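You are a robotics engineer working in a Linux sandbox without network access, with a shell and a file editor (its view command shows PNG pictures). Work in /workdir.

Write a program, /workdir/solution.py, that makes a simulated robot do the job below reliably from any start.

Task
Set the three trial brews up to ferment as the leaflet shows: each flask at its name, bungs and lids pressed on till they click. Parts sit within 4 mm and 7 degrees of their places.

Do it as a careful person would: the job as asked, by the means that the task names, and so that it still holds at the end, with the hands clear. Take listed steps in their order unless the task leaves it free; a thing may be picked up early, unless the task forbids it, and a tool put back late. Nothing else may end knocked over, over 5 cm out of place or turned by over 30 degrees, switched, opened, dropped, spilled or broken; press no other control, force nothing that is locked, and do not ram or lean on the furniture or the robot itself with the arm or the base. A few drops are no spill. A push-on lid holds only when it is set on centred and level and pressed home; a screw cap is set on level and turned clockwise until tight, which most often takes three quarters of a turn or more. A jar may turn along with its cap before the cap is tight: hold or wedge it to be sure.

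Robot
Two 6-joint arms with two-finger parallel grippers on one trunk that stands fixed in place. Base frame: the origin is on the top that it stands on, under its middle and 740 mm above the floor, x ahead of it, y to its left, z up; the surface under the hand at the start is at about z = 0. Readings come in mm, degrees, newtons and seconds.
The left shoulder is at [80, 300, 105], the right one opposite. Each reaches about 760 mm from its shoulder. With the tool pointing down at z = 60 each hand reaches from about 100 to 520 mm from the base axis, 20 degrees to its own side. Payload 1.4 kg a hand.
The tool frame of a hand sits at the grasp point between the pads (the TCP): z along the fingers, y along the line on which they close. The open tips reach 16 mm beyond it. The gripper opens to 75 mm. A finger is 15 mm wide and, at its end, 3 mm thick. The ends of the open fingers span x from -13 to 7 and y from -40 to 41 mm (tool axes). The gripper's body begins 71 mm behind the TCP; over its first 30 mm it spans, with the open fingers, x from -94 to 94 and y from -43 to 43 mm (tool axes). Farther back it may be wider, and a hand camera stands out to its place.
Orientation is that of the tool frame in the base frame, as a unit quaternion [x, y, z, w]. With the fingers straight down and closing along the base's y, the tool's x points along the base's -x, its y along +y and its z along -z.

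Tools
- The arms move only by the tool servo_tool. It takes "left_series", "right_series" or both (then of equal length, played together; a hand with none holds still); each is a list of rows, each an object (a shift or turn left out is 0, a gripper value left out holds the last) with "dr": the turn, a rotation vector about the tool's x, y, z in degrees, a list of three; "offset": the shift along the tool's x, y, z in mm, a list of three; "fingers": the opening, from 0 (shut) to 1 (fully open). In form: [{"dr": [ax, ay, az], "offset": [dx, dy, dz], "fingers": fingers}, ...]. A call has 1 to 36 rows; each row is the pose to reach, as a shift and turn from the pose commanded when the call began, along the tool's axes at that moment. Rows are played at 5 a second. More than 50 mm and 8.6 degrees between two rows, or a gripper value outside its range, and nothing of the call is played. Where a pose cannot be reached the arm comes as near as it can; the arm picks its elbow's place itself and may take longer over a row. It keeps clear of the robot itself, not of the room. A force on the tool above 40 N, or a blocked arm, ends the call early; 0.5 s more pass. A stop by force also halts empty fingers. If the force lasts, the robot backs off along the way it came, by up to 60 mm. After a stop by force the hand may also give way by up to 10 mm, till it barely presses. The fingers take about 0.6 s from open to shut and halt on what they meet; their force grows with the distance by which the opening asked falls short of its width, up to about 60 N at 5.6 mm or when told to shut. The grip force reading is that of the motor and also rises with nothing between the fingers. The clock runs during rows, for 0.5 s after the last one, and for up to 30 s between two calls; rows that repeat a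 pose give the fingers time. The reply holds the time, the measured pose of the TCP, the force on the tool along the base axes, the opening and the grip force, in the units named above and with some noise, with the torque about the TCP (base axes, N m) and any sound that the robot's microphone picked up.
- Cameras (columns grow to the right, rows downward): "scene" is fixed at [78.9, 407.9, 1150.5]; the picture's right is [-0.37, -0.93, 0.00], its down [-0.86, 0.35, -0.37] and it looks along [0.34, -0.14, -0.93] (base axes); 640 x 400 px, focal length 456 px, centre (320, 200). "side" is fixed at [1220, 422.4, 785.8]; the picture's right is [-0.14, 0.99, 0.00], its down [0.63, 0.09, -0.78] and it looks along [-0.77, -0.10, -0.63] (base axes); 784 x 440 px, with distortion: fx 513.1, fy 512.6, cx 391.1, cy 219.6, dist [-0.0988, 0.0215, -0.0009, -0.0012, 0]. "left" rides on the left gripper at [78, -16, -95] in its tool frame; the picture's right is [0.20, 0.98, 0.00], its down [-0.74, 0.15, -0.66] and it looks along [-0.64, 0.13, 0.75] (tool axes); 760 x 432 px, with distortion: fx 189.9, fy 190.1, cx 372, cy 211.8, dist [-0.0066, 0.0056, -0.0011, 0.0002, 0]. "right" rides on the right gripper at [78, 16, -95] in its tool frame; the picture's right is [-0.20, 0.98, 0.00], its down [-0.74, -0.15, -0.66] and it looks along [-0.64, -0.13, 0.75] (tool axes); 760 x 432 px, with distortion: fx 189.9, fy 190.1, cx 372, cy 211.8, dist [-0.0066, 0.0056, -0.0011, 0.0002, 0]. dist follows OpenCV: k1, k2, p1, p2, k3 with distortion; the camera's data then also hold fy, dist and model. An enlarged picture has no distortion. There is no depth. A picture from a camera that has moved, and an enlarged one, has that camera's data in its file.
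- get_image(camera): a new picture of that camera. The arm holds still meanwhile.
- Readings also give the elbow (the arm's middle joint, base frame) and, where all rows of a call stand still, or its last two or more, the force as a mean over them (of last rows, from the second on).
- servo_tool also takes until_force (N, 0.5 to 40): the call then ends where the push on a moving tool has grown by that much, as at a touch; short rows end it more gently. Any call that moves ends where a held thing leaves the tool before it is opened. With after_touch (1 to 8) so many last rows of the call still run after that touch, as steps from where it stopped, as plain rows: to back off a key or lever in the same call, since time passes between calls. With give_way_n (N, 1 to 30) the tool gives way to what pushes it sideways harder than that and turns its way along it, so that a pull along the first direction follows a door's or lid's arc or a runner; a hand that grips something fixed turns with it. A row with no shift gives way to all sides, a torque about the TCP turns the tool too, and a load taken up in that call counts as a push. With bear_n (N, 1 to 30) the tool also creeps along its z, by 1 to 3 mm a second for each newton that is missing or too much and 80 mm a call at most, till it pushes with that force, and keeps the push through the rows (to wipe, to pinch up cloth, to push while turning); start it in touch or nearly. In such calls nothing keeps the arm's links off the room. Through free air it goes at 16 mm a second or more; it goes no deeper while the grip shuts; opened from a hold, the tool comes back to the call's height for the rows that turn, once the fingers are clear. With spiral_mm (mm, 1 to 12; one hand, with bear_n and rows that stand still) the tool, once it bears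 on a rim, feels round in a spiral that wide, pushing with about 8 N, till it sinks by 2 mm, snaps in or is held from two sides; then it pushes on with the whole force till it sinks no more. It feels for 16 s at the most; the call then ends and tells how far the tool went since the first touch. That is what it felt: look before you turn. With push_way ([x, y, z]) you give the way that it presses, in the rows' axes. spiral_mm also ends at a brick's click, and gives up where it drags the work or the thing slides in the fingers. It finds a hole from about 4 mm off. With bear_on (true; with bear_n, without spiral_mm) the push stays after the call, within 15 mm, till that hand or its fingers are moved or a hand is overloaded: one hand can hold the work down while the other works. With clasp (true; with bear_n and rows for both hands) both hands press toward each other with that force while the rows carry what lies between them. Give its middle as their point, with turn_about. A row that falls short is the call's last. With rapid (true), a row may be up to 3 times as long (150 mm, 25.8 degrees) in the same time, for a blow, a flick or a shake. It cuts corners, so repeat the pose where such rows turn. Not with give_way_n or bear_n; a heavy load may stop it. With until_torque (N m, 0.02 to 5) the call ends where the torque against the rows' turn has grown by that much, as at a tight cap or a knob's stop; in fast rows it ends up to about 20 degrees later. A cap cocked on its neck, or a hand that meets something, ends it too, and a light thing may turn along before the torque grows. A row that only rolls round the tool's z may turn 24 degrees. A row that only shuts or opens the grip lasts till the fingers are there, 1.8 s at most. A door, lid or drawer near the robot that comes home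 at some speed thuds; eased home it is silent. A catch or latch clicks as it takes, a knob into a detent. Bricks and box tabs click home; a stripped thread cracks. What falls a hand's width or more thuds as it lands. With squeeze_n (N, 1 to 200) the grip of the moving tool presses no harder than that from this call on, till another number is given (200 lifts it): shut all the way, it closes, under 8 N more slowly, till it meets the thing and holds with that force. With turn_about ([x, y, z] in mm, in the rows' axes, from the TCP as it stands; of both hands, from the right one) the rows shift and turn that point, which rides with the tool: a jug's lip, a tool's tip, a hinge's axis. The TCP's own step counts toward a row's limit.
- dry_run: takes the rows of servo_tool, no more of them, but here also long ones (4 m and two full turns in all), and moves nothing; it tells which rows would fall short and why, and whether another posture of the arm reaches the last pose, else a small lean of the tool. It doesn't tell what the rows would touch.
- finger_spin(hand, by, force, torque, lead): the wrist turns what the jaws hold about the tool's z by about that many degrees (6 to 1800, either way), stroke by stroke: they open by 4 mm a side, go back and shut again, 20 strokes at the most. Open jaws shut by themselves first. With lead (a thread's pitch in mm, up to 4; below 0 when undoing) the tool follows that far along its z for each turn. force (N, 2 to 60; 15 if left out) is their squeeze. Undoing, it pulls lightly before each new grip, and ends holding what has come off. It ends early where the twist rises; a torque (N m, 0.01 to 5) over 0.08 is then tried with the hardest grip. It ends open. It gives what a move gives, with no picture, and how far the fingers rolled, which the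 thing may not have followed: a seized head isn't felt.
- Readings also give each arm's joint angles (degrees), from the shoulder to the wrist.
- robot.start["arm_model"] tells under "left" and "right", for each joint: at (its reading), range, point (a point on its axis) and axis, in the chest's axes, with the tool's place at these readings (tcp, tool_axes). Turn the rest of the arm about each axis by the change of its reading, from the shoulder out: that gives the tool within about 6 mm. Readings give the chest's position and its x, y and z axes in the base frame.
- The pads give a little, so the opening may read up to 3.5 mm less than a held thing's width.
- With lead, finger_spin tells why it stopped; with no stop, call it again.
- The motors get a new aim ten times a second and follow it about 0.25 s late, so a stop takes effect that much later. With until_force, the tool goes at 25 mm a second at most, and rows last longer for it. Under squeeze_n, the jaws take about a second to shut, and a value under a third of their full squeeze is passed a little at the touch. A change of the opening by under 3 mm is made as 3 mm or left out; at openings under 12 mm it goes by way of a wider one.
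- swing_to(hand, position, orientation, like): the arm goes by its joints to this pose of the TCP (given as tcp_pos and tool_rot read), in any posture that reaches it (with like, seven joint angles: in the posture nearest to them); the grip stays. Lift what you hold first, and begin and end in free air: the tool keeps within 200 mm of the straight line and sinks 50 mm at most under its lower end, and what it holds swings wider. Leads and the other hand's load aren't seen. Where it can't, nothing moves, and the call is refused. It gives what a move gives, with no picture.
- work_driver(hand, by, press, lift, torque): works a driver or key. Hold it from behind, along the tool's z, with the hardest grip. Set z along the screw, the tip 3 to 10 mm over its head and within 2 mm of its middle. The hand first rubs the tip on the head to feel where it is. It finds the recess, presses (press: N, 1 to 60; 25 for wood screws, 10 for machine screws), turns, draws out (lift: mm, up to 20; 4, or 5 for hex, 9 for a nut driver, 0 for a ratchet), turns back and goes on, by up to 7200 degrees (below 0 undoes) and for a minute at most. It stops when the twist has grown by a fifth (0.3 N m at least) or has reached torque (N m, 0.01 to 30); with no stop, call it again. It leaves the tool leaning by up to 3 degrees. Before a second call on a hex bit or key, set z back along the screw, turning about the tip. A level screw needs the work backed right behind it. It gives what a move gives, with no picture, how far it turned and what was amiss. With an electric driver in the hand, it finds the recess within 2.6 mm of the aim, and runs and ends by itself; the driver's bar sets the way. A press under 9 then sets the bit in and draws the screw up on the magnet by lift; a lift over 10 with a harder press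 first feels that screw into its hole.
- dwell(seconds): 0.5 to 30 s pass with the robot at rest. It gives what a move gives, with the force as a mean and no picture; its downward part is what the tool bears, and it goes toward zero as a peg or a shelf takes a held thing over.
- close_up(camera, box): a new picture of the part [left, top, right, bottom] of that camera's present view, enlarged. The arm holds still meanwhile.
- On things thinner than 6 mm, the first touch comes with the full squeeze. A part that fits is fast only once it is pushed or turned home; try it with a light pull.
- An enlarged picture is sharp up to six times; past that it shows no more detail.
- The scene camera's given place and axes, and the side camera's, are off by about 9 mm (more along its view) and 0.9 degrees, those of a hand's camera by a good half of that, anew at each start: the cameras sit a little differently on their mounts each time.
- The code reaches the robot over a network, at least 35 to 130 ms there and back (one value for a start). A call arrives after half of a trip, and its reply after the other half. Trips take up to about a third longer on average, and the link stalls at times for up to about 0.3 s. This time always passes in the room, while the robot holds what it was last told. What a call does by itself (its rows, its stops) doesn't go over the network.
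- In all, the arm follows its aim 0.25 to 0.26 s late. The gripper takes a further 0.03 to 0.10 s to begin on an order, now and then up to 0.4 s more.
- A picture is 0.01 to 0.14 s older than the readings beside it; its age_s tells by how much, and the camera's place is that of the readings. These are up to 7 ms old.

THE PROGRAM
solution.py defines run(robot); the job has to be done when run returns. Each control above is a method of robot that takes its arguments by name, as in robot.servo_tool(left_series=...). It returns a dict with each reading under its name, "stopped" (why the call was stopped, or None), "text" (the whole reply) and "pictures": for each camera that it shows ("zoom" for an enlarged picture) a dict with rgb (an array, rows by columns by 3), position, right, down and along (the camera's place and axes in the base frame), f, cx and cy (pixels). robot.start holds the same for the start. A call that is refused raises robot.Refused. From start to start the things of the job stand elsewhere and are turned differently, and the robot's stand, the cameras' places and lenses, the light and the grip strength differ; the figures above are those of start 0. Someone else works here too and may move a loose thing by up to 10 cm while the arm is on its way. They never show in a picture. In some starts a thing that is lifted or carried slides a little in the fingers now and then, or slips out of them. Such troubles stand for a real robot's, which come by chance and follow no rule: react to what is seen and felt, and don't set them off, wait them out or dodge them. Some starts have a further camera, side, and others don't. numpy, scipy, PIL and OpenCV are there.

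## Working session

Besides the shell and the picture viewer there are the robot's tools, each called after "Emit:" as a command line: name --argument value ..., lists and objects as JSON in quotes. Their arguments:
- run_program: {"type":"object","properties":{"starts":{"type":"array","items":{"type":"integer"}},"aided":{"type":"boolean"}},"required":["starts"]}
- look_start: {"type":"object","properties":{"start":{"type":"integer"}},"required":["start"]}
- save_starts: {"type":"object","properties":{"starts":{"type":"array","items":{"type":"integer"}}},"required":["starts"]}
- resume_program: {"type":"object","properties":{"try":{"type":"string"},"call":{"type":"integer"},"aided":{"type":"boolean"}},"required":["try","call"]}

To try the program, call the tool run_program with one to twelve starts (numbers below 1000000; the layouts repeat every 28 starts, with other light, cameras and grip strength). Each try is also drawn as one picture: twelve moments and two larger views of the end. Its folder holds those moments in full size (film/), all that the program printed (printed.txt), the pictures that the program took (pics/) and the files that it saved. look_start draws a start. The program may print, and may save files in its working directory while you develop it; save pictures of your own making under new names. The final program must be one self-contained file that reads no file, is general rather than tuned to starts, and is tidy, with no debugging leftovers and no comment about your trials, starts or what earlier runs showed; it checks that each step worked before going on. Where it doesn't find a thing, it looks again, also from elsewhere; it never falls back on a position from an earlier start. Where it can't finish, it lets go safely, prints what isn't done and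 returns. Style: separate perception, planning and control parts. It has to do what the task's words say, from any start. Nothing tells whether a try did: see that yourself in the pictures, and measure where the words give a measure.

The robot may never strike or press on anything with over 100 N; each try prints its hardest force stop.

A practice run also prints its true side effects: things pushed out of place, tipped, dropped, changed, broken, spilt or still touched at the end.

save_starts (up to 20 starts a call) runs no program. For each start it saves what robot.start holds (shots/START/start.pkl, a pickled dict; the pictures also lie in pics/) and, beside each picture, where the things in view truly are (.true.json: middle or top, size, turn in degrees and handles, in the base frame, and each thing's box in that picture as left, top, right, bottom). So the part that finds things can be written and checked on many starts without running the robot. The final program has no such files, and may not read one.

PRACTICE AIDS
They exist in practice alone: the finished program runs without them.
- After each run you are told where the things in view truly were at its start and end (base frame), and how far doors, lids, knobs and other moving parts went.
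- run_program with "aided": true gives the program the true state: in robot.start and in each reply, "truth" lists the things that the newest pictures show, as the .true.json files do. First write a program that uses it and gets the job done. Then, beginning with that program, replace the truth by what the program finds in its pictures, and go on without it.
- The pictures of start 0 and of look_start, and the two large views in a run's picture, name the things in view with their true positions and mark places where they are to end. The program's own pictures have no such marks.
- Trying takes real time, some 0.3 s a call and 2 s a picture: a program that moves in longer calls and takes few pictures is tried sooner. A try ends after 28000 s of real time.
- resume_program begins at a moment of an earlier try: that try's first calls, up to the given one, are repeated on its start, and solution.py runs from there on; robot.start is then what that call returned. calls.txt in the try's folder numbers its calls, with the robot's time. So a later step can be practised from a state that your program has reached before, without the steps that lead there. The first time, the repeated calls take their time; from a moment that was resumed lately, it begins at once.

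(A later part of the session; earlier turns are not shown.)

Emit:
run_program --starts '[263,264,265,267,268,269,270,271,272,273,274,283]'

```text
start 263: the program ran to its end; ended at 847 s after 711 calls; force stops 0; side effects: none; picture: runs/094_start263/film.png
truly, at the start (base frame, mm): flask stand middle [275.0, 284.0, 12.0], turned -89.0 degrees; cider flask middle [136.0, 544.0, 78.0], turned -88.0 degrees; plum wine flask middle [495.0, 612.0, 78.0], turned -115.0 degrees; ginger beer flask middle [242.0, 733.0, 78.0], turned -98.0 degrees; catch jar middle [403.0, 401.0, 58.0], turned -72.0 degrees; airlock cup middle [462.0, 35.0, 52.0], turned -69.0 degrees; airlock float middle [165.0, 105.0, 15.0], turned -65.0 degrees; airlock cup middle [487.0, -31.0, 52.0], turned -69.0 degrees; airlock float middle [135.0, -19.0, 15.0], turned -109.0 degrees; blow-off tube middle [558.0, -84.0, 88.0], turned -159.0 degrees; bored bung middle [378.0, 14.0, 14.0], turned -82.0 degrees; bored bung middle [318.0, 41.0, 14.0], turned -104.0 degrees; bored bung middle [323.0, -132.0, 14.0], turned -71.0 degrees; airlock lid middle [191.0, -82.0, 6.0], turned -128.0 degrees; airlock lid middle [201.0, -171.0, 6.0], turned -116.0 degrees; leaflet middle [605.0, 298.0, 133.0], turned -89.0 degrees
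truly, at the end (base frame, mm): flask stand middle [275.0, 284.0, 12.0], turned -89.0 degrees; cider flask middle [278.0, 429.0, 86.0], turned -131.0 degrees; plum wine flask middle [279.0, 324.0, 86.0], turned -130.0 degrees; ginger beer flask middle [280.0, 219.0, 86.0], turned 152.0 degrees; catch jar middle [283.0, 127.0, 66.0], turned -125.0 degrees; airlock cup middle [279.0, 323.0, 195.0], turned -28.0 degrees; airlock float middle [279.0, 430.0, 203.0], turned 57.0 degrees; airlock cup middle [278.0, 430.0, 195.0], turned 8.0 degrees; airlock float middle [277.0, 321.0, 203.0], turned -22.0 degrees; blow-off tube middle [282.0, 176.0, 141.0], turned -89.0 degrees; bored bung middle [279.0, 324.0, 161.0], turned -40.0 degrees; bored bung middle [278.0, 429.0, 161.0], turned -41.0 degrees; bored bung middle [280.0, 219.0, 161.0], turned -28.0 degrees; airlock lid middle [278.0, 430.0, 235.0], turned 64.0 degrees; airlock lid middle [279.0, 323.0, 235.0], turned -24.0 degrees

start 264: the program ran to its end; ended at 927 s after 820 calls; force stops 0; side effects: none; picture: runs/094_start264/film.png
truly, at the start (base frame, mm): flask stand middle [428.0, 236.0, 12.0], turned -136.0 degrees; cider flask middle [642.0, 435.0, 78.0], turned -135.0 degrees; plum wine flask middle [763.0, 335.0, 78.0], turned -118.0 degrees; ginger beer flask middle [758.0, 487.0, 78.0], turned -97.0 degrees; catch jar middle [559.0, 199.0, 58.0], turned -173.0 degrees; airlock cup middle [347.0, -10.0, 52.0], turned -103.0 degrees; airlock float middle [182.0, 109.0, 15.0], turned -130.0 degrees; airlock cup middle [331.0, -78.0, 52.0], turned -103.0 degrees; airlock float middle [85.0, 99.0, 15.0], turned -123.0 degrees; blow-off tube middle [360.0, -162.0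, 88.0], turned 167.0 degrees; bored bung middle [230.0, 13.0, 14.0], turned -161.0 degrees; bored bung middle [179.0, -35.0, 14.0], turned -142.0 degrees; bored bung middle [131.0, -120.0, 14.0], turned -137.0 degrees; airlock lid middle [105.0, -15.0, 6.0], turned -105.0 degrees; airlock lid middle [25.0, -111.0, 6.0], turned -118.0 degrees; airlock holder middle [330.0, -83.0, 35.0], turned -103.0 degrees
truly, at the end (base frame, mm): flask stand middle [428.0, 236.0, 12.0], turned -136.0 degrees; cider flask middle [533.0, 332.0, 86.0], turned -125.0 degrees; plum wine flask middle [459.0, 259.0, 86.0], turned -139.0 degrees; ginger beer flask middle [383.0, 186.0, 86.0], turned -117.0 degrees; catch jar middle [319.0, 123.0, 66.0], turned 167.0 degrees; airlock cup middle [459.0, 259.0, 195.0], turned -47.0 degrees; airlock float middle [460.0, 259.0, 203.0], turned -44.0 degrees; airlock cup middle [533.0, 332.0, 195.0], turned -30.0 degrees; airlock float middle [533.0, 332.0, 203.0], turned 6.0 degrees; blow-off tube middle [353.0, 157.0, 141.0], turned -136.0 degrees; bored bung middle [533.0, 332.0, 161.0], turned -125.0 degrees; bored bung middle [459.0, 259.0, 161.0], turned -49.0 degrees; bored bung middle [383.0, 186.0, 161.0], turned -117.0 degrees; airlock lid middle [459.0, 259.0, 235.0], turned 62.0 degrees; airlock lid middle [533.0, 332.0, 235.0], turned 53.0 degrees

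start 265: the program ran to its end; ended at 949 s after 807 calls; force stops 0; side effects: none; picture: runs/094_start265/film.png
truly, at the start (base frame, mm): flask stand middle [430.0, 235.0, 12.0], turned -129.0 degrees; cider flask middle [606.0, 445.0, 78.0], turned -112.0 degrees; plum wine flask middle [742.0, 345.0, 78.0], turned -118.0 degrees; ginger beer flask middle [707.0, 526.0, 78.0], turned -114.0 degrees; catch jar middle [615.0, 213.0, 58.0], turned -152.0 degrees; airlock cup middle [458.0, -28.0, 52.0], turned -141.0 degrees; airlock float middle [123.0, 164.0, 15.0], turned -164.0 degrees; airlock cup middle [404.0, -72.0, 52.0], turned -141.0 degrees; airlock float middle [238.0, 60.0, 15.0], turned -101.0 degrees; blow-off tube middle [375.0, -156.0, 88.0], turned 129.0 degrees; bored bung middle [359.0, 5.0, 14.0], turned -132.0 degrees; bored bung middle [221.0, -55.0, 14.0], turned -145.0 degrees; bored bung middle [233.0, -142.0, 14.0], turned -136.0 degrees; airlock lid middle [181.0, 42.0, 6.0], turned -135.0 degrees; airlock lid middle [135.0, -161.0, 6.0], turned -166.0 degrees; airlock holder middle [400.0, -75.0, 35.0], turned -141.0 degrees
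truly, at the end (base frame, mm): flask stand middle [430.0, 236.0, 12.0], turned -129.0 degrees; cider flask middle [523.0, 345.0, 86.0], turned -156.0 degrees; plum wine flask middle [459.0, 265.0, 86.0], turned -120.0 degrees; ginger beer flask middle [393.0, 183.0, 86.0], turned -127.0 degrees; catch jar middle [335.0, 111.0, 66.0], turned -179.0 degrees; airlock cup middle [459.0, 265.0, 195.0], turned -43.0 degrees; airlock float middle [522.0, 345.0, 203.0], turned -19.0 degrees; airlock cup middle [522.0, 344.0, 195.0], turned -28.0 degrees; airlock float middle [459.0, 265.0, 203.0], turned -87.0 degrees; blow-off tube middle [366.0, 150.0, 142.0], turned -129.0 degrees; bored bung middle [523.0, 345.0, 161.0], turned -66.0 degrees; bored bung middle [459.0, 265.0, 161.0], turned -120.0 degrees; bored bung middle [393.0, 183.0, 161.0], turned -127.0 degrees; airlock lid middle [459.0, 265.0, 235.0], turned -73.0 degrees; airlock lid middle [522.0, 344.0, 235.0], turned -17.0 degrees; airlock holder middle [398.0, -73.0, 35.0], turned -142.0 degrees

start 267: the program ran to its end; ended at 868 s after 744 calls; force stops 0; side effects: none; picture: runs/094_start267/film.png
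truly, at the start (base frame, mm): flask stand middle [417.0, 231.0, 12.0], turned -133.0 degrees; cider flask middle [592.0, 467.0, 78.0], turned -145.0 degrees; plum wine flask middle [789.0, 339.0, 78.0], turned -120.0 degrees; ginger beer flask middle [719.0, 538.0, 78.0], turned -124.0 degrees; catch jar middle [671.0, 258.0, 58.0], turned -136.0 degrees; airlock cup middle [457.0, -27.0, 52.0], turned -160.0 degrees; airlock float middle [211.0, 58.0, 15.0], turned -117.0 degrees; airlock cup middle [391.0, -51.0, 52.0], turned -160.0 degrees; airlock float middle [133.0, 88.0, 15.0], turned -147.0 degrees; blow-off tube middle [336.0, -121.0, 88.0], turned 110.0 degrees; bored bung middle [180.0, 145.0, 14.0], turned -166.0 degrees; bored bung middle [264.0, 37.0, 14.0], turned -151.0 degrees; bored bung middle [224.0, -109.0, 14.0], turned -166.0 degrees; airlock lid middle [152.0, -58.0, 6.0], turned -169.0 degrees; airlock lid middle [81.0, -168.0, 6.0], turned -149.0 degrees; airlock holder middle [386.0, -53.0, 35.0], turned -160.0 degrees
truly, at the end (base frame, mm): flask stand middle [417.0, 231.0, 12.0], turned -133.0 degrees; cider flask middle [519.0, 334.0, 86.0], turned -153.0 degrees; plum wine flask middle [448.0, 257.0, 86.0], turned -145.0 degrees; ginger beer flask middle [378.0, 181.0, 86.0], turned -154.0 degrees; catch jar middle [315.0, 112.0, 66.0], turned -167.0 degrees; airlock cup middle [448.0, 257.0, 195.0], turned -88.0 degrees; airlock float middle [447.0, 257.0, 203.0], turned -79.0 degrees; airlock cup middle [520.0, 334.0, 195.0], turned -75.0 degrees; airlock float middle [521.0, 335.0, 203.0], turned -109.0 degrees; blow-off tube middle [348.0, 149.0, 142.0], turned -133.0 degrees; bored bung middle [448.0, 257.0, 161.0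], turned -145.0 degrees; bored bung middle [519.0, 334.0, 161.0], turned -153.0 degrees; bored bung middle [378.0, 181.0, 161.0], turned -154.0 degrees; airlock lid middle [448.0, 257.0, 235.0], turned -104.0 degrees; airlock lid middle [520.0, 334.0, 235.0], turned -43.0 degrees; airlock holder middle [385.0, -46.0, 35.0], turned -163.0 degrees

start 268: the program ran to its end; ended at 1088 s after 909 calls; force stops 0; side effects: none; picture: runs/094_start268/film.png
truly, at the start (base frame, mm): flask stand middle [436.0, 269.0, 12.0], turned -133.0 degrees; cider flask middle [591.0, 538.0, 78.0], turned -161.0 degrees; plum wine flask middle [746.0, 494.0, 78.0], turned -124.0 degrees; ginger beer flask middle [672.0, 656.0, 78.0], turned -114.0 degrees; catch jar middle [597.0, 251.0, 58.0], turned -158.0 degrees; airlock cup middle [363.0, -3.0, 52.0], turned -116.0 degrees; airlock float middle [209.0, 147.0, 15.0], turned -115.0 degrees; airlock cup middle [332.0, -65.0, 52.0], turned -116.0 degrees; airlock float middle [156.0, 25.0, 15.0], turned -152.0 degrees; blow-off tube middle [341.0, -153.0, 88.0], turned 154.0 degrees; bored bung middle [225.0, 85.0, 14.0], turned -110.0 degrees; bored bung middle [240.0, 9.0, 14.0], turned -151.0 degrees; bored bung middle [109.0, -39.0, 14.0], turned -100.0 degrees; airlock lid middle [137.0, 179.0, 6.0], turned -160.0 degrees; airlock lid middle [84.0, 68.0, 6.0], turned -133.0 degrees; airlock holder middle [330.0, -70.0, 35.0], turned -116.0 degrees
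truly, at the end (base frame, mm): flask stand middle [436.0, 269.0, 12.0], turned -133.0 degrees; cider flask middle [536.0, 373.0, 86.0], turned -166.0 degrees; plum wine flask middle [465.0, 294.0, 86.0], turned -150.0 degrees; ginger beer flask middle [395.0, 218.0, 86.0], turned -119.0 degrees; catch jar middle [333.0, 151.0, 66.0], turned 177.0 degrees; airlock cup middle [537.0, 372.0, 195.0], turned -67.0 degrees; airlock float middle [537.0, 373.0, 203.0], turned -4.0 degrees; airlock cup middle [465.0, 294.0, 195.0], turned -4.0 degrees; airlock float middle [464.0, 293.0, 203.0], turned -88.0 degrees; blow-off tube middle [366.0, 187.0, 141.0], turned -133.0 degrees; bored bung middle [465.0, 294.0, 161.0], turned -60.0 degrees; bored bung middle [395.0, 218.0, 161.0], turned -119.0 degrees; bored bung middle [536.0, 373.0, 161.0], turned 14.0 degrees; airlock lid middle [537.0, 372.0, 235.0], turned -140.0 degrees; airlock lid middle [465.0, 294.0, 235.0], turned -12.0 degrees; airlock holder middle [328.0, -67.0, 35.0], turned -117.0 degrees

start 269: the program ran to its end; ended at 1133 s after 979 calls; force stops 0; side effects: none; picture: runs/094_start269/film.png
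truly, at the start (base frame, mm): flask stand middle [443.0, 260.0, 12.0], turned -142.0 degrees; cider flask middle [671.0, 480.0, 78.0], turned -132.0 degrees; plum wine flask middle [822.0, 337.0, 78.0], turned -140.0 degrees; ginger beer flask middle [706.0, 590.0, 78.0], turned -168.0 degrees; catch jar middle [693.0, 275.0, 58.0], turned -141.0 degrees; airlock cup middle [402.0, -63.0, 52.0], turned -157.0 degrees; airlock float middle [200.0, 204.0, 15.0], turned -129.0 degrees; airlock cup middle [337.0, -90.0, 52.0], turned -157.0 degrees; airlock float middle [172.0, 88.0, 15.0], turned -118.0 degrees; blow-off tube middle [286.0, -162.0, 88.0], turned 113.0 degrees; bored bung middle [269.0, 61.0, 14.0], turned -161.0 degrees; bored bung middle [223.0, 6.0, 14.0], turned -154.0 degrees; bored bung middle [177.0, -71.0, 14.0], turned -126.0 degrees; airlock lid middle [108.0, 53.0, 6.0], turned -116.0 degrees; airlock lid middle [49.0, 107.0, 6.0], turned -125.0 degrees; airlock holder middle [333.0, -92.0, 35.0], turned -157.0 degrees
truly, at the end (base frame, mm): flask stand middle [443.0, 260.0, 12.0], turned -142.0 degrees; cider flask middle [561.0, 344.0, 86.0], turned -171.0 degrees; plum wine flask middle [477.0, 280.0, 86.0], turned 172.0 degrees; ginger beer flask middle [395.0, 217.0, 86.0], turned 171.0 degrees; catch jar middle [322.0, 161.0, 66.0], turned -170.0 degrees; airlock cup middle [477.0, 280.0, 195.0], turned -85.0 degrees; airlock float middle [563.0, 345.0, 203.0], turned -7.0 degrees; airlock cup middle [560.0, 344.0, 195.0], turned -101.0 degrees; airlock float middle [479.0, 280.0, 203.0], turned -22.0 degrees; blow-off tube middle [361.0, 191.0, 141.0], turned -143.0 degrees; bored bung middle [477.0, 280.0, 161.0], turned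 -98.0 degrees; bored bung middle [561.0, 344.0, 161.0], turned -81.0 degrees; bored bung middle [395.0, 217.0, 161.0], turned -99.0 degrees; airlock lid middle [477.0, 280.0, 235.0], turned 16.0 degrees; airlock lid middle [560.0, 344.0, 235.0], turned 16.0 degrees; airlock holder middle [330.0, -87.0, 35.0], turned -158.0 degrees

start 270: the program ran to its end; ended at 1094 s after 909 calls; force stops 0; side effects: none; picture: runs/094_start270/film.png
truly, at the start (base frame, mm): flask stand middle [426.0, 295.0, 12.0], turned -125.0 degrees; cider flask middle [544.0, 593.0, 78.0], turned -131.0 degrees; plum wine flask middle [702.0, 459.0, 78.0], turned -153.0 degrees; ginger beer flask middle [672.0, 621.0, 78.0], turned -122.0 degrees; catch jar middle [708.0, 335.0, 58.0], turned -131.0 degrees; airlock cup middle [386.0, -43.0, 52.0], turned -170.0 degrees; airlock float middle [134.0, 234.0, 15.0], turned -147.0 degrees; airlock cup middle [317.0, -55.0, 52.0], turned -170.0 degrees; airlock float middle [162.0, 200.0, 15.0], turned -163.0 degrees; blow-off tube middle [251.0, -114.0, 88.0], turned 100.0 degrees; bored bung middle [264.0, 71.0, 14.0], turned -138.0 degrees; bored bung middle [192.0, 54.0, 14.0], turned -139.0 degrees; bored bung middle [108.0, -50.0, 14.0], turned -123.0 degrees; airlock lid middle [47.0, 143.0, 6.0], turned -161.0 degrees; airlock lid middle [101.0, 95.0, 6.0], turned -115.0 degrees; airlock holder middle [312.0, -55.0, 35.0], turned -170.0 degrees
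truly, at the end (base frame, mm): flask stand middle [426.0, 295.0, 12.0], turned -125.0 degrees; cider flask middle [512.0, 410.0, 86.0], turned -155.0 degrees; plum wine flask middle [452.0, 325.0, 86.0], turned -168.0 degrees; ginger beer flask middle [392.0, 239.0, 86.0], turned 169.0 degrees; catch jar middle [339.0, 165.0, 66.0], turned -164.0 degrees; airlock cup middle [452.0, 325.0, 195.0], turned -44.0 degrees; airlock float middle [513.0, 410.0, 203.0], turned -83.0 degrees; airlock cup middle [513.0, 410.0, 195.0], turned -97.0 degrees; airlock float middle [453.0, 326.0, 203.0], turned -42.0 degrees; blow-off tube middle [367.0, 205.0, 141.0], turned -125.0 degrees; bored bung middle [452.0, 325.0, 161.0], turned -78.0 degrees; bored bung middle [392.0, 239.0, 161.0], turned -101.0 degrees; bored bung middle [512.0, 410.0, 161.0], turned 25.0 degrees; airlock lid middle [513.0, 410.0, 235.0], turned -17.0 degrees; airlock lid middle [452.0, 325.0, 235.0], turned 7.0 degrees; airlock holder middle [311.0, -53.0, 35.0], turned -171.0 degrees

start 271: the program ran to its end; ended at 1061 s after 894 calls; force stops 0; side effects: none; picture: runs/094_start271/film.png
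truly, at the start (base frame, mm): flask stand middle [413.0, 319.0, 12.0], turned -125.0 degrees; cider flask middle [611.0, 535.0, 78.0], turned -140.0 degrees; plum wine flask middle [735.0, 504.0, 78.0], turned -129.0 degrees; ginger beer flask middle [599.0, 665.0, 78.0], turned -120.0 degrees; catch jar middle [634.0, 226.0, 58.0], turned -102.0 degrees; airlock cup middle [292.0, -25.0, 52.0], turned -99.0 degrees; airlock float middle [276.0, 113.0, 15.0], turned -115.0 degrees; airlock cup middle [282.0, -95.0, 52.0], turned -99.0 degrees; airlock float middle [155.0, 279.0, 15.0], turned -108.0 degrees; blow-off tube middle [317.0, -176.0, 88.0], turned 171.0 degrees; bored bung middle [371.0, 19.0, 14.0], turned -159.0 degrees; bored bung middle [195.0, 67.0, 14.0], turned -156.0 degrees; bored bung middle [129.0, -40.0, 14.0], turned -153.0 degrees; airlock lid middle [53.0, 143.0, 6.0], turned -165.0 degrees; airlock lid middle [97.0, 48.0, 6.0], turned -173.0 degrees; airlock holder middle [281.0, -100.0, 35.0], turned -99.0 degrees
truly, at the end (base frame, mm): flask stand middle [413.0, 319.0, 12.0], turned -125.0 degrees; cider flask middle [501.0, 436.0, 86.0], turned -155.0 degrees; plum wine flask middle [442.0, 351.0, 86.0], turned 177.0 degrees; ginger beer flask middle [379.0, 262.0, 86.0], turned -165.0 degrees; catch jar middle [328.0, 188.0, 66.0], turned -121.0 degrees; airlock cup middle [441.0, 351.0, 195.0], turned -31.0 degrees; airlock float middle [439.0, 350.0, 203.0], turned -92.0 degrees; airlock cup middle [501.0, 436.0, 195.0], turned -19.0 degrees; airlock float middle [501.0, 436.0, 203.0], turned -33.0 degrees; blow-off tube middle [355.0, 228.0, 140.0], turned -126.0 degrees; bored bung middle [501.0, 436.0, 161.0], turned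 -65.0 degrees; bored bung middle [379.0, 262.0, 161.0], turned -75.0 degrees; bored bung middle [442.0, 351.0, 161.0], turned -93.0 degrees; airlock lid middle [501.0, 436.0, 235.0], turned 34.0 degrees; airlock lid middle [441.0, 351.0, 235.0], turned -32.0 degrees; airlock holder middle [278.0, -96.0, 35.0], turned -99.0 degrees

start 272: the program ran to its end; ended at 1119 s after 884 calls; force stops 0; side effects: none; picture: runs/094_start272/film.png
truly, at the start (base frame, mm): flask stand middle [434.0, 287.0, 12.0], turned -117.0 degrees; cider flask middle [655.0, 473.0, 78.0], turned -126.0 degrees; plum wine flask middle [802.0, 350.0, 78.0], turned -110.0 degrees; ginger beer flask middle [562.0, 566.0, 78.0], turned -173.0 degrees; catch jar middle [712.0, 397.0, 58.0], turned -164.0 degrees; airlock cup middle [318.0, -39.0, 52.0], turned -125.0 degrees; airlock float middle [339.0, 45.0, 15.0], turned -166.0 degrees; airlock cup middle [278.0, -96.0, 52.0], turned -125.0 degrees; airlock float middle [137.0, 202.0, 15.0], turned -110.0 degrees; blow-off tube middle [274.0, -185.0, 88.0], turned 145.0 degrees; bored bung middle [422.0, 50.0, 14.0], turned -168.0 degrees; bored bung middle [226.0, -8.0, 14.0], turned -126.0 degrees; bored bung middle [156.0, -69.0, 14.0], turned -123.0 degrees; airlock lid middle [117.0, 131.0, 6.0], turned -124.0 degrees; airlock lid middle [95.0, -4.0, 6.0], turned -130.0 degrees; airlock holder middle [275.0, -100.0, 35.0], turned -125.0 degrees
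truly, at the end (base frame, mm): flask stand middle [434.0, 287.0, 12.0], turned -117.0 degrees; cider flask middle [505.0, 411.0, 86.0], turned -107.0 degrees; plum wine flask middle [455.0, 319.0, 86.0], turned -139.0 degrees; ginger beer flask middle [408.0, 226.0, 86.0], turned 116.0 degrees; catch jar middle [367.0, 145.0, 66.0], turned 121.0 degrees; airlock cup middle [456.0, 319.0, 195.0], turned -44.0 degrees; airlock float middle [457.0, 320.0, 203.0], turned -165.0 degrees; airlock cup middle [505.0, 411.0, 195.0], turned -29.0 degrees; airlock float middle [505.0, 412.0, 203.0], turned -90.0 degrees; blow-off tube middle [388.0, 188.0, 141.0], turned -118.0 degrees; bored bung middle [505.0, 411.0, 161.0], turned -107.0 degrees; bored bung middle [455.0, 319.0, 161.0], turned -49.0 degrees; bored bung middle [408.0, 226.0, 162.0], turned -64.0 degrees; airlock lid middle [505.0, 411.0, 235.0], turned 45.0 degrees; airlock lid middle [456.0, 319.0, 235.0], turned 42.0 degrees; airlock holder middle [275.0, -97.0, 35.0], turned -125.0 degrees

start 273: the program ran to its end; ended at 93 s after 147 calls; force stops 0; side effects: none; picture: runs/094_start273/film.png
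truly, at the start (base frame, mm): flask stand middle [408.0, 217.0, 12.0], turned -133.0 degrees; cider flask middle [444.0, 459.0, 78.0], turned -122.0 degrees; plum wine flask middle [719.0, 386.0, 78.0], turned -145.0 degrees; ginger beer flask middle [612.0, 507.0, 78.0], turned -125.0 degrees; catch jar middle [643.0, 275.0, 58.0], turned -151.0 degrees; airlock cup middle [419.0, -5.0, 52.0], turned -144.0 degrees; airlock float middle [153.0, 110.0, 15.0], turned -149.0 degrees; airlock cup middle [362.0, -46.0, 52.0], turned -144.0 degrees; airlock float middle [196.0, 156.0, 15.0], turned -133.0 degrees; blow-off tube middle [328.0, -128.0, 88.0], turned 126.0 degrees; bored bung middle [226.0, 30.0, 14.0], turned -151.0 degrees; bored bung middle [194.0, -39.0, 14.0], turned -150.0 degrees; bored bung middle [170.0, -117.0, 14.0], turned -115.0 degrees; airlock lid middle [86.0, 124.0, 6.0], turned -134.0 degrees; airlock lid middle [61.0, -120.0, 6.0], turned -151.0 degrees; airlock holder middle [358.0, -49.0, 35.0], turned -144.0 degrees
truly, at the end (base frame, mm): flask stand middle [408.0, 217.0, 12.0], turned -133.0 degrees; cider flask middle [444.0, 459.0, 78.0], turned -122.0 degrees; plum wine flask middle [719.0, 386.0, 78.0], turned -145.0 degrees; ginger beer flask middle [612.0, 507.0, 78.0], turned -125.0 degrees; catch jar middle [643.0, 275.0, 58.0], turned -151.0 degrees; airlock cup middle [419.0, -5.0, 52.0], turned -144.0 degrees; airlock float middle [153.0, 110.0, 15.0], turned -149.0 degrees; airlock cup middle [362.0, -46.0, 52.0], turned -144.0 degrees; airlock float middle [196.0, 156.0, 15.0], turned -133.0 degrees; blow-off tube middle [328.0, -128.0, 88.0], turned 126.0 degrees; bored bung middle [226.0, 30.0, 14.0], turned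 -151.0 degrees; bored bung middle [194.0, -39.0, 14.0], turned -150.0 degrees; bored bung middle [170.0, -117.0, 14.0], turned -115.0 degrees; airlock lid middle [86.0, 124.0, 6.0], turned -134.0 degrees; airlock lid middle [61.0, -120.0, 6.0], turned -151.0 degrees
Stopped, because not found: cup, tube. Not in place: water (water), ginger (ginger), plum (plum), cider (cider), bung (ginger), bung (plum), bung (cider), cup (plum), cup (cider), float (plum), float (cider), lid (plum), lid (cider), tube (ginger).

start 274: the program ran to its end; ended at 928 s after 769 calls; force stops 0; side effects: none; picture: runs/094_start274/film.png
truly, at the start (base frame, mm): flask stand middle [432.0, 242.0, 12.0], turned -135.0 degrees; cider flask middle [566.0, 483.0, 78.0], turned -140.0 degrees; plum wine flask middle [772.0, 435.0, 78.0], turned -140.0 degrees; ginger beer flask middle [644.0, 563.0, 78.0], turned -159.0 degrees; catch jar middle [635.0, 410.0, 58.0], turned -99.0 degrees; airlock cup middle [397.0, 6.0, 52.0], turned -141.0 degrees; airlock float middle [238.0, 94.0, 15.0], turned -159.0 degrees; airlock cup middle [343.0, -39.0, 52.0], turned -141.0 degrees; airlock float middle [215.0, 184.0, 15.0], turned -153.0 degrees; blow-off tube middle [315.0, -123.0, 88.0], turned 129.0 degrees; bored bung middle [281.0, 56.0, 14.0], turned -141.0 degrees; bored bung middle [234.0, 20.0, 14.0], turned -136.0 degrees; bored bung middle [162.0, -49.0, 14.0], turned -128.0 degrees; airlock lid middle [73.0, 88.0, 6.0], turned -121.0 degrees; airlock lid middle [147.0, -151.0, 6.0], turned -121.0 degrees; airlock holder middle [339.0, -42.0, 35.0], turned -141.0 degrees
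truly, at the end (base frame, mm): flask stand middle [431.0, 242.0, 12.0], turned -135.0 degrees; cider flask middle [537.0, 339.0, 86.0], turned -162.0 degrees; plum wine flask middle [462.0, 266.0, 86.0], turned -165.0 degrees; ginger beer flask middle [389.0, 193.0, 86.0], turned -158.0 degrees; catch jar middle [325.0, 127.0, 66.0], turned -168.0 degrees; airlock cup middle [538.0, 340.0, 195.0], turned -102.0 degrees; airlock float middle [538.0, 341.0, 203.0], turned -172.0 degrees; airlock cup middle [462.0, 267.0, 195.0], turned -32.0 degrees; airlock float middle [460.0, 267.0, 203.0], turned -75.0 degrees; blow-off tube middle [359.0, 162.0, 141.0], turned -134.0 degrees; bored bung middle [537.0, 339.0, 161.0], turned -162.0 degrees; bored bung middle [462.0, 266.0, 161.0], turned -165.0 degrees; bored bung middle [389.0, 193.0, 161.0], turned -68.0 degrees; airlock lid middle [538.0, 340.0, 235.0], turned 14.0 degrees; airlock lid middle [462.0, 267.0, 235.0], turned -29.0 degrees; apple pulp bag middle [-292.0, -658.0, 49.0], turned -135.0 degrees

start 283: the program ran to its end; ended at 1061 s after 860 calls; force stops 0; side effects: none; picture: runs/094_start283/film.png
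truly, at the start (base frame, mm): flask stand middle [403.0, 304.0, 12.0], turned -132.0 degrees; cider flask middle [598.0, 512.0, 78.0], turned -131.0 degrees; plum wine flask middle [778.0, 423.0, 78.0], turned -121.0 degrees; ginger beer flask middle [702.0, 560.0, 78.0], turned -157.0 degrees; catch jar middle [603.0, 233.0, 58.0], turned -141.0 degrees; airlock cup middle [389.0, 55.0, 52.0], turned -125.0 degrees; airlock float middle [188.0, 180.0, 15.0], turned -149.0 degrees; airlock cup middle [349.0, -3.0, 52.0], turned -125.0 degrees; airlock float middle [131.0, 245.0, 15.0], turned -123.0 degrees; blow-off tube middle [345.0, -91.0, 88.0], turned 145.0 degrees; bored bung middle [255.0, 80.0, 14.0], turned -149.0 degrees; bored bung middle [205.0, 19.0, 14.0], turned -136.0 degrees; bored bung middle [118.0, -38.0, 14.0], turned -137.0 degrees; airlock lid middle [58.0, 96.0, 6.0], turned -126.0 degrees; airlock lid middle [126.0, 59.0, 6.0], turned -144.0 degrees; airlock holder middle [346.0, -7.0, 35.0], turned -125.0 degrees
truly, at the end (base frame, mm): flask stand middle [403.0, 304.0, 12.0], turned -132.0 degrees; cider flask middle [502.0, 407.0, 86.0], turned -123.0 degrees; plum wine flask middle [434.0, 332.0, 86.0], turned -130.0 degrees; ginger beer flask middle [361.0, 252.0, 86.0], turned -161.0 degrees; catch jar middle [302.0, 185.0, 66.0], turned -154.0 degrees; airlock cup middle [434.0, 332.0, 195.0], turned -17.0 degrees; airlock float middle [435.0, 331.0, 203.0], turned -153.0 degrees; airlock cup middle [503.0, 407.0, 195.0], turned -7.0 degrees; airlock float middle [503.0, 408.0, 203.0], turned -44.0 degrees; blow-off tube middle [333.0, 221.0, 140.0], turned -133.0 degrees; bored bung middle [434.0, 332.0, 161.0], turned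 -130.0 degrees; bored bung middle [361.0, 252.0, 161.0], turned -71.0 degrees; bored bung middle [502.0, 407.0, 161.0], turned -33.0 degrees; airlock lid middle [503.0, 407.0, 235.0], turned 54.0 degrees; airlock lid middle [434.0, 332.0, 235.0], turned -95.0 degrees; airlock holder middle [348.0, -4.0, 35.0], turned -125.0 degrees
```

```bash
cd /workdir && cp solution.py solution_094.py && cp -r src src_094 && sed -n 1,272p src/f_find.py; ls runs/094_start273/pics | head -20
```

```text
# ======================================================================================
# PERCEPTION: finding things whose place isn't known
# ======================================================================================

def rim(half_length, half_width, height):
    """Points round a level rectangle."""
    sides = [(x, s * half_width, height) for x in np.linspace(-half_length, half_length, 9) for s in (-1, 1)]
    ends = [(s * half_length, y, height) for y in np.linspace(-0.7, 0.7, 4) * half_width for s in (-1, 1)]
    return np.array(sides + ends)


class Marks:
    """Points in a thing that show its colour, and points just beside it. A round thing's x faces the camera."""

    def __init__(self, material, inside, beside, brightness=(0, 9), oblong=False, bench=0.8):
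        """brightness: the least and the most, as a share of the bench's; bench: how much it counts beside it."""
        self.material, self.inside, self.beside = MATERIAL_INDEX[material], np.vstack(inside), np.vstack(beside)
        self.brightness, self.oblong, self.bench = brightness, oblong, bench
        self.radius = np.hypot(*self.inside[:, :2].T).max()


MARKS = {
    "leaflet": Marks("paper", [rim(203, 90, 4), rim(203, 45, 130), rim(203, 1, 257)],
                     [rim(222, 110, 0), rim(222, 50, 130), rim(210, 0, 282)], (0.4, 9), oblong=True, bench=0),
    "stand": Marks("dark", [rim(192, 30, 20), rim(192, 52, 12)], [rim(216, 72, 12)], (0, 1.15), oblong=True),
    "holder": Marks("wood", [rim(92, 28, 24), rim(60, 28, 10)], [rim(118, 52, 16)], oblong=True),
    "water": Marks("blue", [ring(15, 114), ring(22, 112)], [ring(36, 110, 14)]),
    **{name: Marks(name, [ring(34, 98, 7, 0.4), ring(34, 88, 7, 0.4), ring(7, 152, 6)],
                   [ring(48, 10, 8, 0.5), ring(48, 115, 8, 0.5) * (-1, 1, 1)], (0.4 * (name != "plum"), 9), bench=0.9)
       for name in BREWS},
    "bung": Marks("red", [ring(10, 27), ring(16, 24)], [ring(29, 20, 14)]),
    "lid": Marks("green", [ring(7, 10), ring(17, 9)], [ring(29, 6, 14)]),
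    "float": Marks("yellow", [ring(6, 8, 5), ring(6, 17, 5), ring(6, 26, 5)], [ring(21, 15, 14)]),
}


class Scan:
    """Looks through a whole picture for the colours of things that stand on the bench."""

    AREA = np.stack(np.meshgrid(np.arange(-150, 1050, 7.0), np.arange(-850, 950, 7.0), 0), -1)[:, :, 0]

    def __init__(self, eyes, camera, ignore=()):
        """Leaves out the robot, and the known things but for those to ignore."""
        self.picture, self.rng = eyes.take(camera), eyes.rng
        self.to_camera, self.eye = inverse(camera.pose), camera.pose[:3, 3]
        self.smooth = cv2.GaussianBlur(self.picture.rgb, (0, 0), 0.6)
        self.bench = likeness(self.smooth, MATERIAL_INDEX["table"])
        brightness = self.smooth.sum(-1)
        self.brightness = brightness / np.median(brightness[self.bench >= min(0.9, self.bench.max())])
        self.covered = np.zeros(brightness.shape, np.uint8)
        hulls, balls = eyes.robot_parts(camera)
        ball = np.vstack([ring(1, 0), ring(0.7, 0.7), ring(0.7, -0.7)])
        for x, y, z, radius in balls:
            self.cover(apply(self.to_camera, radius * ball + (x, y, z)))
        for hull in hulls + [hull for thing in eyes.world.things if thing not in ignore for hull in thing.hulls()]:
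            self.cover(apply(self.to_camera, hull.corners))
        self.area = self._bench_area()
        self.tree = KDTree(self.area[:, :2])

    def _bench_area(self):
        """The points of the grid that lie on the bench, in view and not at its very edge."""
        points = apply(self.to_camera, self.AREA)
        in_view = self.picture.contains(points)
        hue = chroma(self.picture.colours(self.picture.project(points), self.smooth))
        bare = in_view & (np.linalg.norm(hue - MATERIAL_CHROMA[MATERIAL_INDEX["table"]], axis=-1) < 0.04)
        bare = cv2.morphologyEx(np.uint8(bare), cv2.MORPH_OPEN, np.ones((7, 7)), borderValue=0)
        _, labels, stats, _ = cv2.connectedComponentsWithStats(bare)
        sizes = stats[labels, cv2.CC_STAT_AREA] * bare
        bench = np.zeros_like(bare)
        if sizes.any():
            cv2.fillConvexPoly(bench, cv2.convexHull(cv2.findNonZero(np.uint8(sizes > 0.15 * sizes.max()))), 1)
        return self.AREA[in_view & (cv2.erode(bench, np.ones((5, 5))) > 0)]

    def cover(self, corners):
        """Leaves out a convex solid, given in the camera's axes."""
        if corners[:, 2].min() > 15:
            cv2.fillConvexPoly(self.covered, cv2.convexHull(np.int32(self.picture.project(corners).round())), 1)

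    def _maps(self, marks):
        """For each pixel: how well it suits the thing, how well its surroundings, and whether it is seen."""
        own = likeness(self.smooth, marks.material) ** 2
        own *= (self.brightness > marks.brightness[0]) & (self.brightness < marks.brightness[1])
        maps = np.dstack([own, (1 - marks.bench * (1 - self.bench)) * (1 - own), np.ones_like(own)])
        maps[self.covered > 0] = maps[[0, -1]] = maps[:, [0, -1]] = 0
        return np.float32(maps)

    def _sample(self, maps, points, spots):
        """The means of the maps over points, for each spot (x, y, yaw)."""
        placed = np.einsum("nij,mj->nmi", turn(2, spots[:, 2]), points) + spots[:, None] * (1, 1, 0)
        return self.picture.colours(self.picture.project(apply(self.to_camera, placed)), maps).mean(1)

    def _scores(self, maps, marks, spots):
        if not marks.oblong:
            spots[:, 2] = np.arctan2(self.eye[1] - spots[:, 1], self.eye[0] - spots[:, 0])
        inside, beside = self._sample(maps, marks.inside, spots), self._sample(maps, marks.beside, spots)
        scores = inside[:, 0] / (0.3 + 0.7 * inside[:, 2]) * beside[:, 1] / (0.2 + 0.8 * beside[:, 2])
        return scores * np.isfinite(self.tree.query(spots[:, :2], distance_upper_bound=0.4 * marks.radius + 8)[0])

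    def candidates(self, kind, most):
        """The likeliest poses of a kind of thing, in the camera's axes and best first."""
        marks = MARKS[kind]
        maps = self._maps(marks)
        if not len(self.area):
            return []
        seeds = self.area[self._sample(maps, np.array([(0, 0, marks.inside[:, 2].mean())]), self.area)[:, 0] > 0.3]
        if not len(seeds):
            return []
        scatter = np.array([0.3 * marks.radius + 3, 0.3 * marks.radius + 3, 0.5])
        spots = self.rng.choice(seeds, min(8 * len(seeds), 20000 if marks.oblong else 5000))
        spots[:, 2] = self.rng.uniform(0, np.pi, len(spots))
        spots += turn(2, spots[:, 2])[..., 0] * marks.radius * self.rng.uniform(-0.8, 0.8, (len(spots), 1))
        for shrink in (1, 0.6, 0.35, 0.2, 0.1, 0.05, 0):
            scores = self._scores(maps, marks, spots)
            leaders = self._apart(spots, scores, 0.5 * marks.radius + 10, 2 * most + 8)
            best, best_scores = spots[leaders], scores[leaders]
            spots = np.repeat(best, 150 if marks.oblong else 30, axis=0)
            spots = np.vstack([best, spots + shrink * scatter * self.rng.standard_normal(spots.shape)])
        return [self.to_camera @ upright((*best[k, :2], 0), best[k, 2])
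                for k in self._apart(best, best_scores, marks.radius + 12, most) if best_scores[k] > 0.12]

    @staticmethod
    def _apart(spots, scores, apart, most):
        kept, scores = [], scores.copy()
        while len(kept) < most and scores.max() > -1:
            kept.append(int(scores.argmax()))
            scores[np.linalg.norm(spots[:, :2] - spots[kept[-1], :2], axis=1) < apart] = -2
        return kept


class Finder:
    """Puts the things of the job into the world, and finds those again that have left their place."""

    COUNTS = {"stand": 1, "holder": 1, "bung": 3, "lid": 2, "float": 2, "water": 1, "leaflet": 1,
              "plum": 1, "cider": 1, "ginger": 1, "cup": 2, "tube": 1}
    ON_BENCH = spread((60, 60, 0.3), (0.1, 0.1, 30))

    def __init__(self, eyes):
        self.eyes, self.world = eyes, eyes.world

    def missing(self):
        return [kind for kind, count in self.COUNTS.items() if len(self.world.all(kind)) < count]

    def doubt_holder(self):
        """If what stands in the holder wasn't found, the holder may have been mistaken: it is forgotten."""
        if {"cup", "tube"} & set(self.missing()):
            self.world.things = [thing for thing in self.world.things if thing.root.kind != "holder"]

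    def search(self, camera, least_view):
        """Adds those of the missing things of which the camera shows at least some share."""
        scan = Scan(self.eyes, camera)
        for kind in filter(self._wanted, self.COUNTS):
            for seen in scan.candidates(kind, self.COUNTS[kind] + 3):
                if not self._wanted(kind):
                    break
                found, sighting = self._confirm(camera, kind, camera.pose @ seen, least_view)
                if found in self.missing():
                    thing = self.world.add(Body(found, frame()), self.ON_BENCH)
                    self.world.things.append(thing)
                    self._stand_at(thing, camera, sighting)
                    for hull in thing.shape.hulls:
                        scan.cover(apply(sighting.pose, hull.corners))
        if self.world.all("holder"):
            self._search_holder(camera, self.world.one("holder"))

    def _wanted(self, kind):
        """Whether to look for a kind's colour. From above, any flask may be as pale as the ginger beer."""
        return kind in MARKS and bool({kind, *BREWS * (kind == "ginger")} & set(self.missing()))

    def _colours(self, camera, picture, points, thing=None, ignore=()):
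        """The colours of those points of a thing that nothing else hides."""
        shown = camera.sees(points) & ~self.eyes.hidden_test(camera, ignore)(thing, points)
        return picture.colours(picture.project(apply(inverse(camera.pose), points))[None])[0, shown]

    def _brew(self, camera, picture, pose, ignore):
        """What a flask holds. Glass and label are as pale as ginger beer, so that is the one with no strong colour."""
        points = apply(pose, np.vstack([ring(r, z, 20) for r in (8, 20, 30) for z in range(15, 125, 5)]))
        colours = self._colours(camera, picture, points, ignore=ignore)
        counts = {name: np.sum(likeness(colours, MATERIAL_INDEX[name]) > 0.6) for name in BREWS}
        counts["ginger"] = 0.04 * len(colours)
        return max(counts, key=counts.get) if len(colours) > 0.3 * len(points) else None

    def _faded(self, camera, picture, thing):
        """Whether a thing's colour is missing where the picture should show it."""
        marks, pose = MARKS[thing.kind], thing.pose
        x, y, z = camera.pose[:3, 3] - pose[:3, 3]
        points = apply(pose if marks.oblong else upright(pose[:3, 3], np.arctan2(y, x)), marks.inside)
        colours = self._colours(camera, picture, points, thing)
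        return (len(colours) > 0.6 * len(points) and marks.radius * picture.focal[0] > 2 * np.linalg.norm((x, y, z))
                and likeness(colours, marks.material).mean() < 0.35)

    def strayed(self, camera, picture):
        """The things on the bench that seem to have left their places."""
        return [thing for thing in self.world.things if thing.parent is None and thing.kind in MARKS
                and thing.kind != "leaflet" and self._faded(camera, picture, thing)]

    def trace(self, thing, camera):
        """Looks for a thing where it was, then on what it stood on wherever that is now, and then on the bench."""
        if thing.parent is not None and not self.eyes.look(camera, [thing.root]):
            self.find_again(thing.root, camera)
        return bool(self.eyes.look(camera, [thing])) or self.find_again(thing, camera)

    def find_again(self, thing, camera):
        """Looks for a thing on the bench, beginning near where it was."""
        if thing.kind not in MARKS:
            return False
        riders = [other for other in self.world.things if thing in (other, other.root)]
        if MARKS[thing.kind].oblong and self.eyes.in_view(camera, thing, riders) < 0.8:
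            return False          # with an end hidden, it may only seem to have slid along
        scan, looks = Scan(self.eyes, camera, riders), {thing.kind, "ginger" if thing.kind in BREWS else thing.kind}
        found = [camera.pose @ seen for kind in looks for seen in scan.candidates(kind, 4)]
        for pose in sorted(found, key=lambda pose: np.linalg.norm(pose[:2, 3] - thing.pose[:2, 3])):
            kind, sighting = self._confirm(camera, thing.kind, pose, 0.4, riders)
            if kind == thing.kind:
                self._stand_at(thing, camera, sighting)
                return True
        return False

    def _stand_at(self, thing, camera, sighting):
        pose = camera.pose @ sighting.pose
        self.world.reset(thing, upright(pose[:3, 3] * (1, 1, 0), yaw_of(pose)), None, self.ON_BENCH)
        self.eyes.believe(camera, thing, sighting)

    def _occupied(self, kind, pose, ignore=()):
        foot = apply(pose, SHAPES[kind].middle * (1, 1, 0) + (0, 0, 6))
        return any(hull.distance(foot) < 0 for thing in self.world.things if thing not in ignore
                   and thing.kind != "leaflet" for hull in thing.hulls())

    def _fit(self, camera, picture, kind, pose, sigmas, ignore=()):
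        hidden, view = self.eyes.hidden_test(camera, ignore), camera.pose
        return EdgeFit(picture, SHAPES[kind], inverse(view) @ pose, np.diag(sigmas ** 2),
                       lambda points: hidden(None, apply(view, points)), self.eyes.rng).best()

    def _confirm(self, camera, kind, pose, least_view, ignore=()):
        """What a close-up shows where a kind of thing seems to stand: its kind and sighting, or (None, None)."""
        slack = 4 + 0.1 * MARKS[kind].radius
        box = camera.box_round(apply(pose, SHAPES[kind].corners), 3 * slack)
        if (box is None or self._occupied(kind, pose, ignore)
                or self.eyes.in_view(camera, Body(kind, pose), ignore) < least_view):
            return None, None
        picture, sigmas = self.eyes.take(camera, box), spread((slack, slack, 10), (1.2, 1.2, 4))
        if kind in BREWS:
            kind = self._brew(camera, picture, pose, ignore)
            if kind is None:
                return None, None
        fits = [self._fit(camera, picture, kind, pose @ upright((0, 0, 0), yaw), sigmas, ignore)
                for yaw in ((0, np.pi) if MARKS[kind].oblong else (0,))]
        fits = [(kind, sighting) for sighting in fits if sighting and sighting.quality > Eyes.GOOD
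                and not self._occupied(kind, camera.pose @ sighting.pose, ignore)
                and (kind not in BREWS or kind == self._brew(camera, picture, camera.pose @ sighting.pose, ignore))]
        return max(fits, key=lambda fit: fit[1].quality, default=(None, None))

    def _search_holder(self, camera, holder):
        """The cups stand in their seats, and the tube in its socket, turned any way."""
        wanted = [("cup", [upright(seat)]) for seat in CUP_SEATS]
        wanted.append(("tube", [upright(TUBE_SEAT, yaw) for yaw in np.arange(12) * np.pi / 6]))
        for kind, guesses in wanted:
            if any(np.linalg.norm(thing.local[:3, 3] - guesses[0][:3, 3]) < 20 for thing in self.world.all(kind)):
                continue
            corners = np.concatenate([apply(holder.pose @ guess, SHAPES[kind].corners) for guess in guesses])
            picture = self.eyes.close_up(camera, [holder], corners)
            if picture is None:
                continue
            fits = [self._fit(camera, picture, kind, holder.pose @ guess, spread(2.5, (1.5, 1.5, 12)))
                    for guess in guesses]
            best = max(filter(None, fits), key=lambda fit: fit.quality * min(fit.count, 70), default=None)
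            if best is not None and best.quality > Eyes.GOOD:
                local = upright(guesses[0][:3, 3], yaw_of(inverse(holder.pose) @ camera.pose @ best.pose))
                thing = self.world.add(Body(kind, local, holder), spread((0.7, 0.7, 0.5), (1, 1, 5)))
                self.world.things.append(thing)
                self.eyes.believe(camera, thing, best)


000_left.json
000_left.png
000_right.json
000_right.png
000_scene.json
000_scene.png
000_side.json
000_side.png
001_scene.json
001_scene.png
002_right.json
002_right.png
003_left.json
003_left.png
004_side.json
004_side.png
005_scene.json
005_scene.png
006_side.json
006_side.png
```

View /workdir/runs/094_start273/film.png

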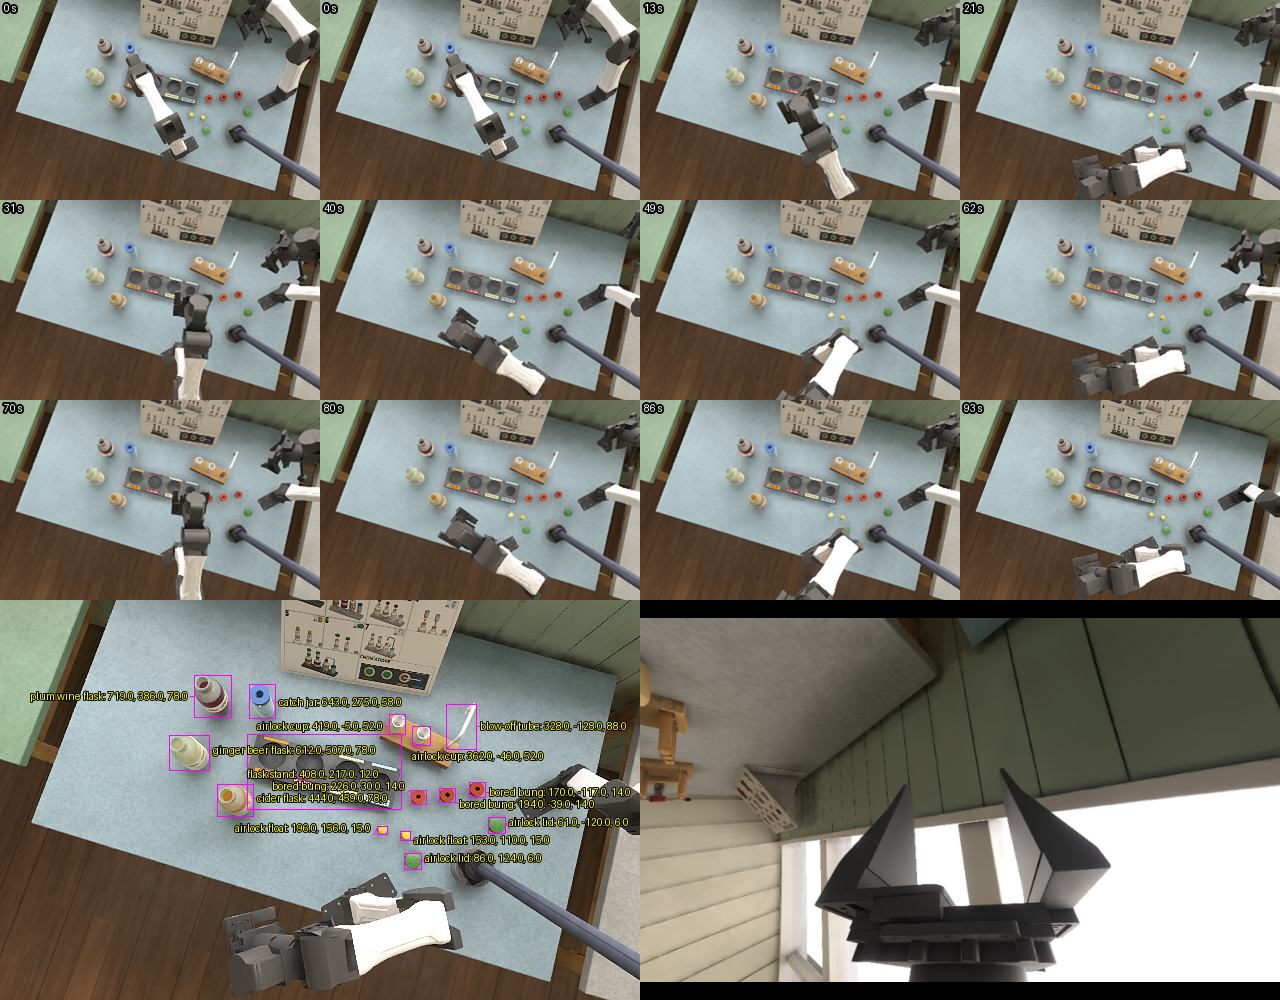

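```bash
cd /workdir && tools/build.sh 0 && grep -n "CUP_SEATS\|TUBE_SEAT =" src/b_shapes.py
```

```text
278:CUP_SEATS = ((-75, 0, 10), (-5, 0, 10))
280:TUBE_SEAT = (70, 0, 5)
```

Emit:
run_program --starts '[273]'

```text
start 273: the program ran to its end; ended at 103 s after 167 calls; force stops 0; side effects: none; picture: runs/095_start273/film.png
truly, at the start (base frame, mm): flask stand middle [408.0, 217.0, 12.0], turned -133.0 degrees; cider flask middle [444.0, 459.0, 78.0], turned -122.0 degrees; plum wine flask middle [719.0, 386.0, 78.0], turned -145.0 degrees; ginger beer flask middle [612.0, 507.0, 78.0], turned -125.0 degrees; catch jar middle [643.0, 275.0, 58.0], turned -151.0 degrees; airlock cup middle [419.0, -5.0, 52.0], turned -144.0 degrees; airlock float middle [153.0, 110.0, 15.0], turned -149.0 degrees; airlock cup middle [362.0, -46.0, 52.0], turned -144.0 degrees; airlock float middle [196.0, 156.0, 15.0], turned -133.0 degrees; blow-off tube middle [328.0, -128.0, 88.0], turned 126.0 degrees; bored bung middle [226.0, 30.0, 14.0], turned -151.0 degrees; bored bung middle [194.0, -39.0, 14.0], turned -150.0 degrees; bored bung middle [170.0, -117.0, 14.0], turned -115.0 degrees; airlock lid middle [86.0, 124.0, 6.0], turned -134.0 degrees; airlock lid middle [61.0, -120.0, 6.0], turned -151.0 degrees; airlock holder middle [358.0, -49.0, 35.0], turned -144.0 degrees
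truly, at the end (base frame, mm): flask stand middle [408.0, 217.0, 12.0], turned -133.0 degrees; cider flask middle [444.0, 459.0, 78.0], turned -122.0 degrees; plum wine flask middle [719.0, 386.0, 78.0], turned -145.0 degrees; ginger beer flask middle [612.0, 507.0, 78.0], turned -125.0 degrees; catch jar middle [643.0, 275.0, 58.0], turned -151.0 degrees; airlock cup middle [419.0, -5.0, 52.0], turned -144.0 degrees; airlock float middle [153.0, 110.0, 15.0], turned -149.0 degrees; airlock cup middle [362.0, -46.0, 52.0], turned -144.0 degrees; airlock float middle [196.0, 156.0, 15.0], turned -133.0 degrees; blow-off tube middle [328.0, -128.0, 88.0], turned 126.0 degrees; bored bung middle [226.0, 30.0, 14.0], turned -151.0 degrees; bored bung middle [194.0, -39.0, 14.0], turned -150.0 degrees; bored bung middle [170.0, -117.0, 14.0], turned -115.0 degrees; airlock lid middle [86.0, 124.0, 6.0], turned -134.0 degrees; airlock lid middle [61.0, -120.0, 6.0], turned -151.0 degrees
Stopped, because not found: cup, tube. Not in place: water (water), ginger (ginger), plum (plum), cider (cider), bung (ginger), bung (plum), bung (cider), cup (plum), cup (cider), float (plum), float (cider), lid (plum), lid (cider), tube (ginger).
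placed 0 calls 167 sim 102 real 179 wait 158 ['166 survey: not found: cup, tube']
```

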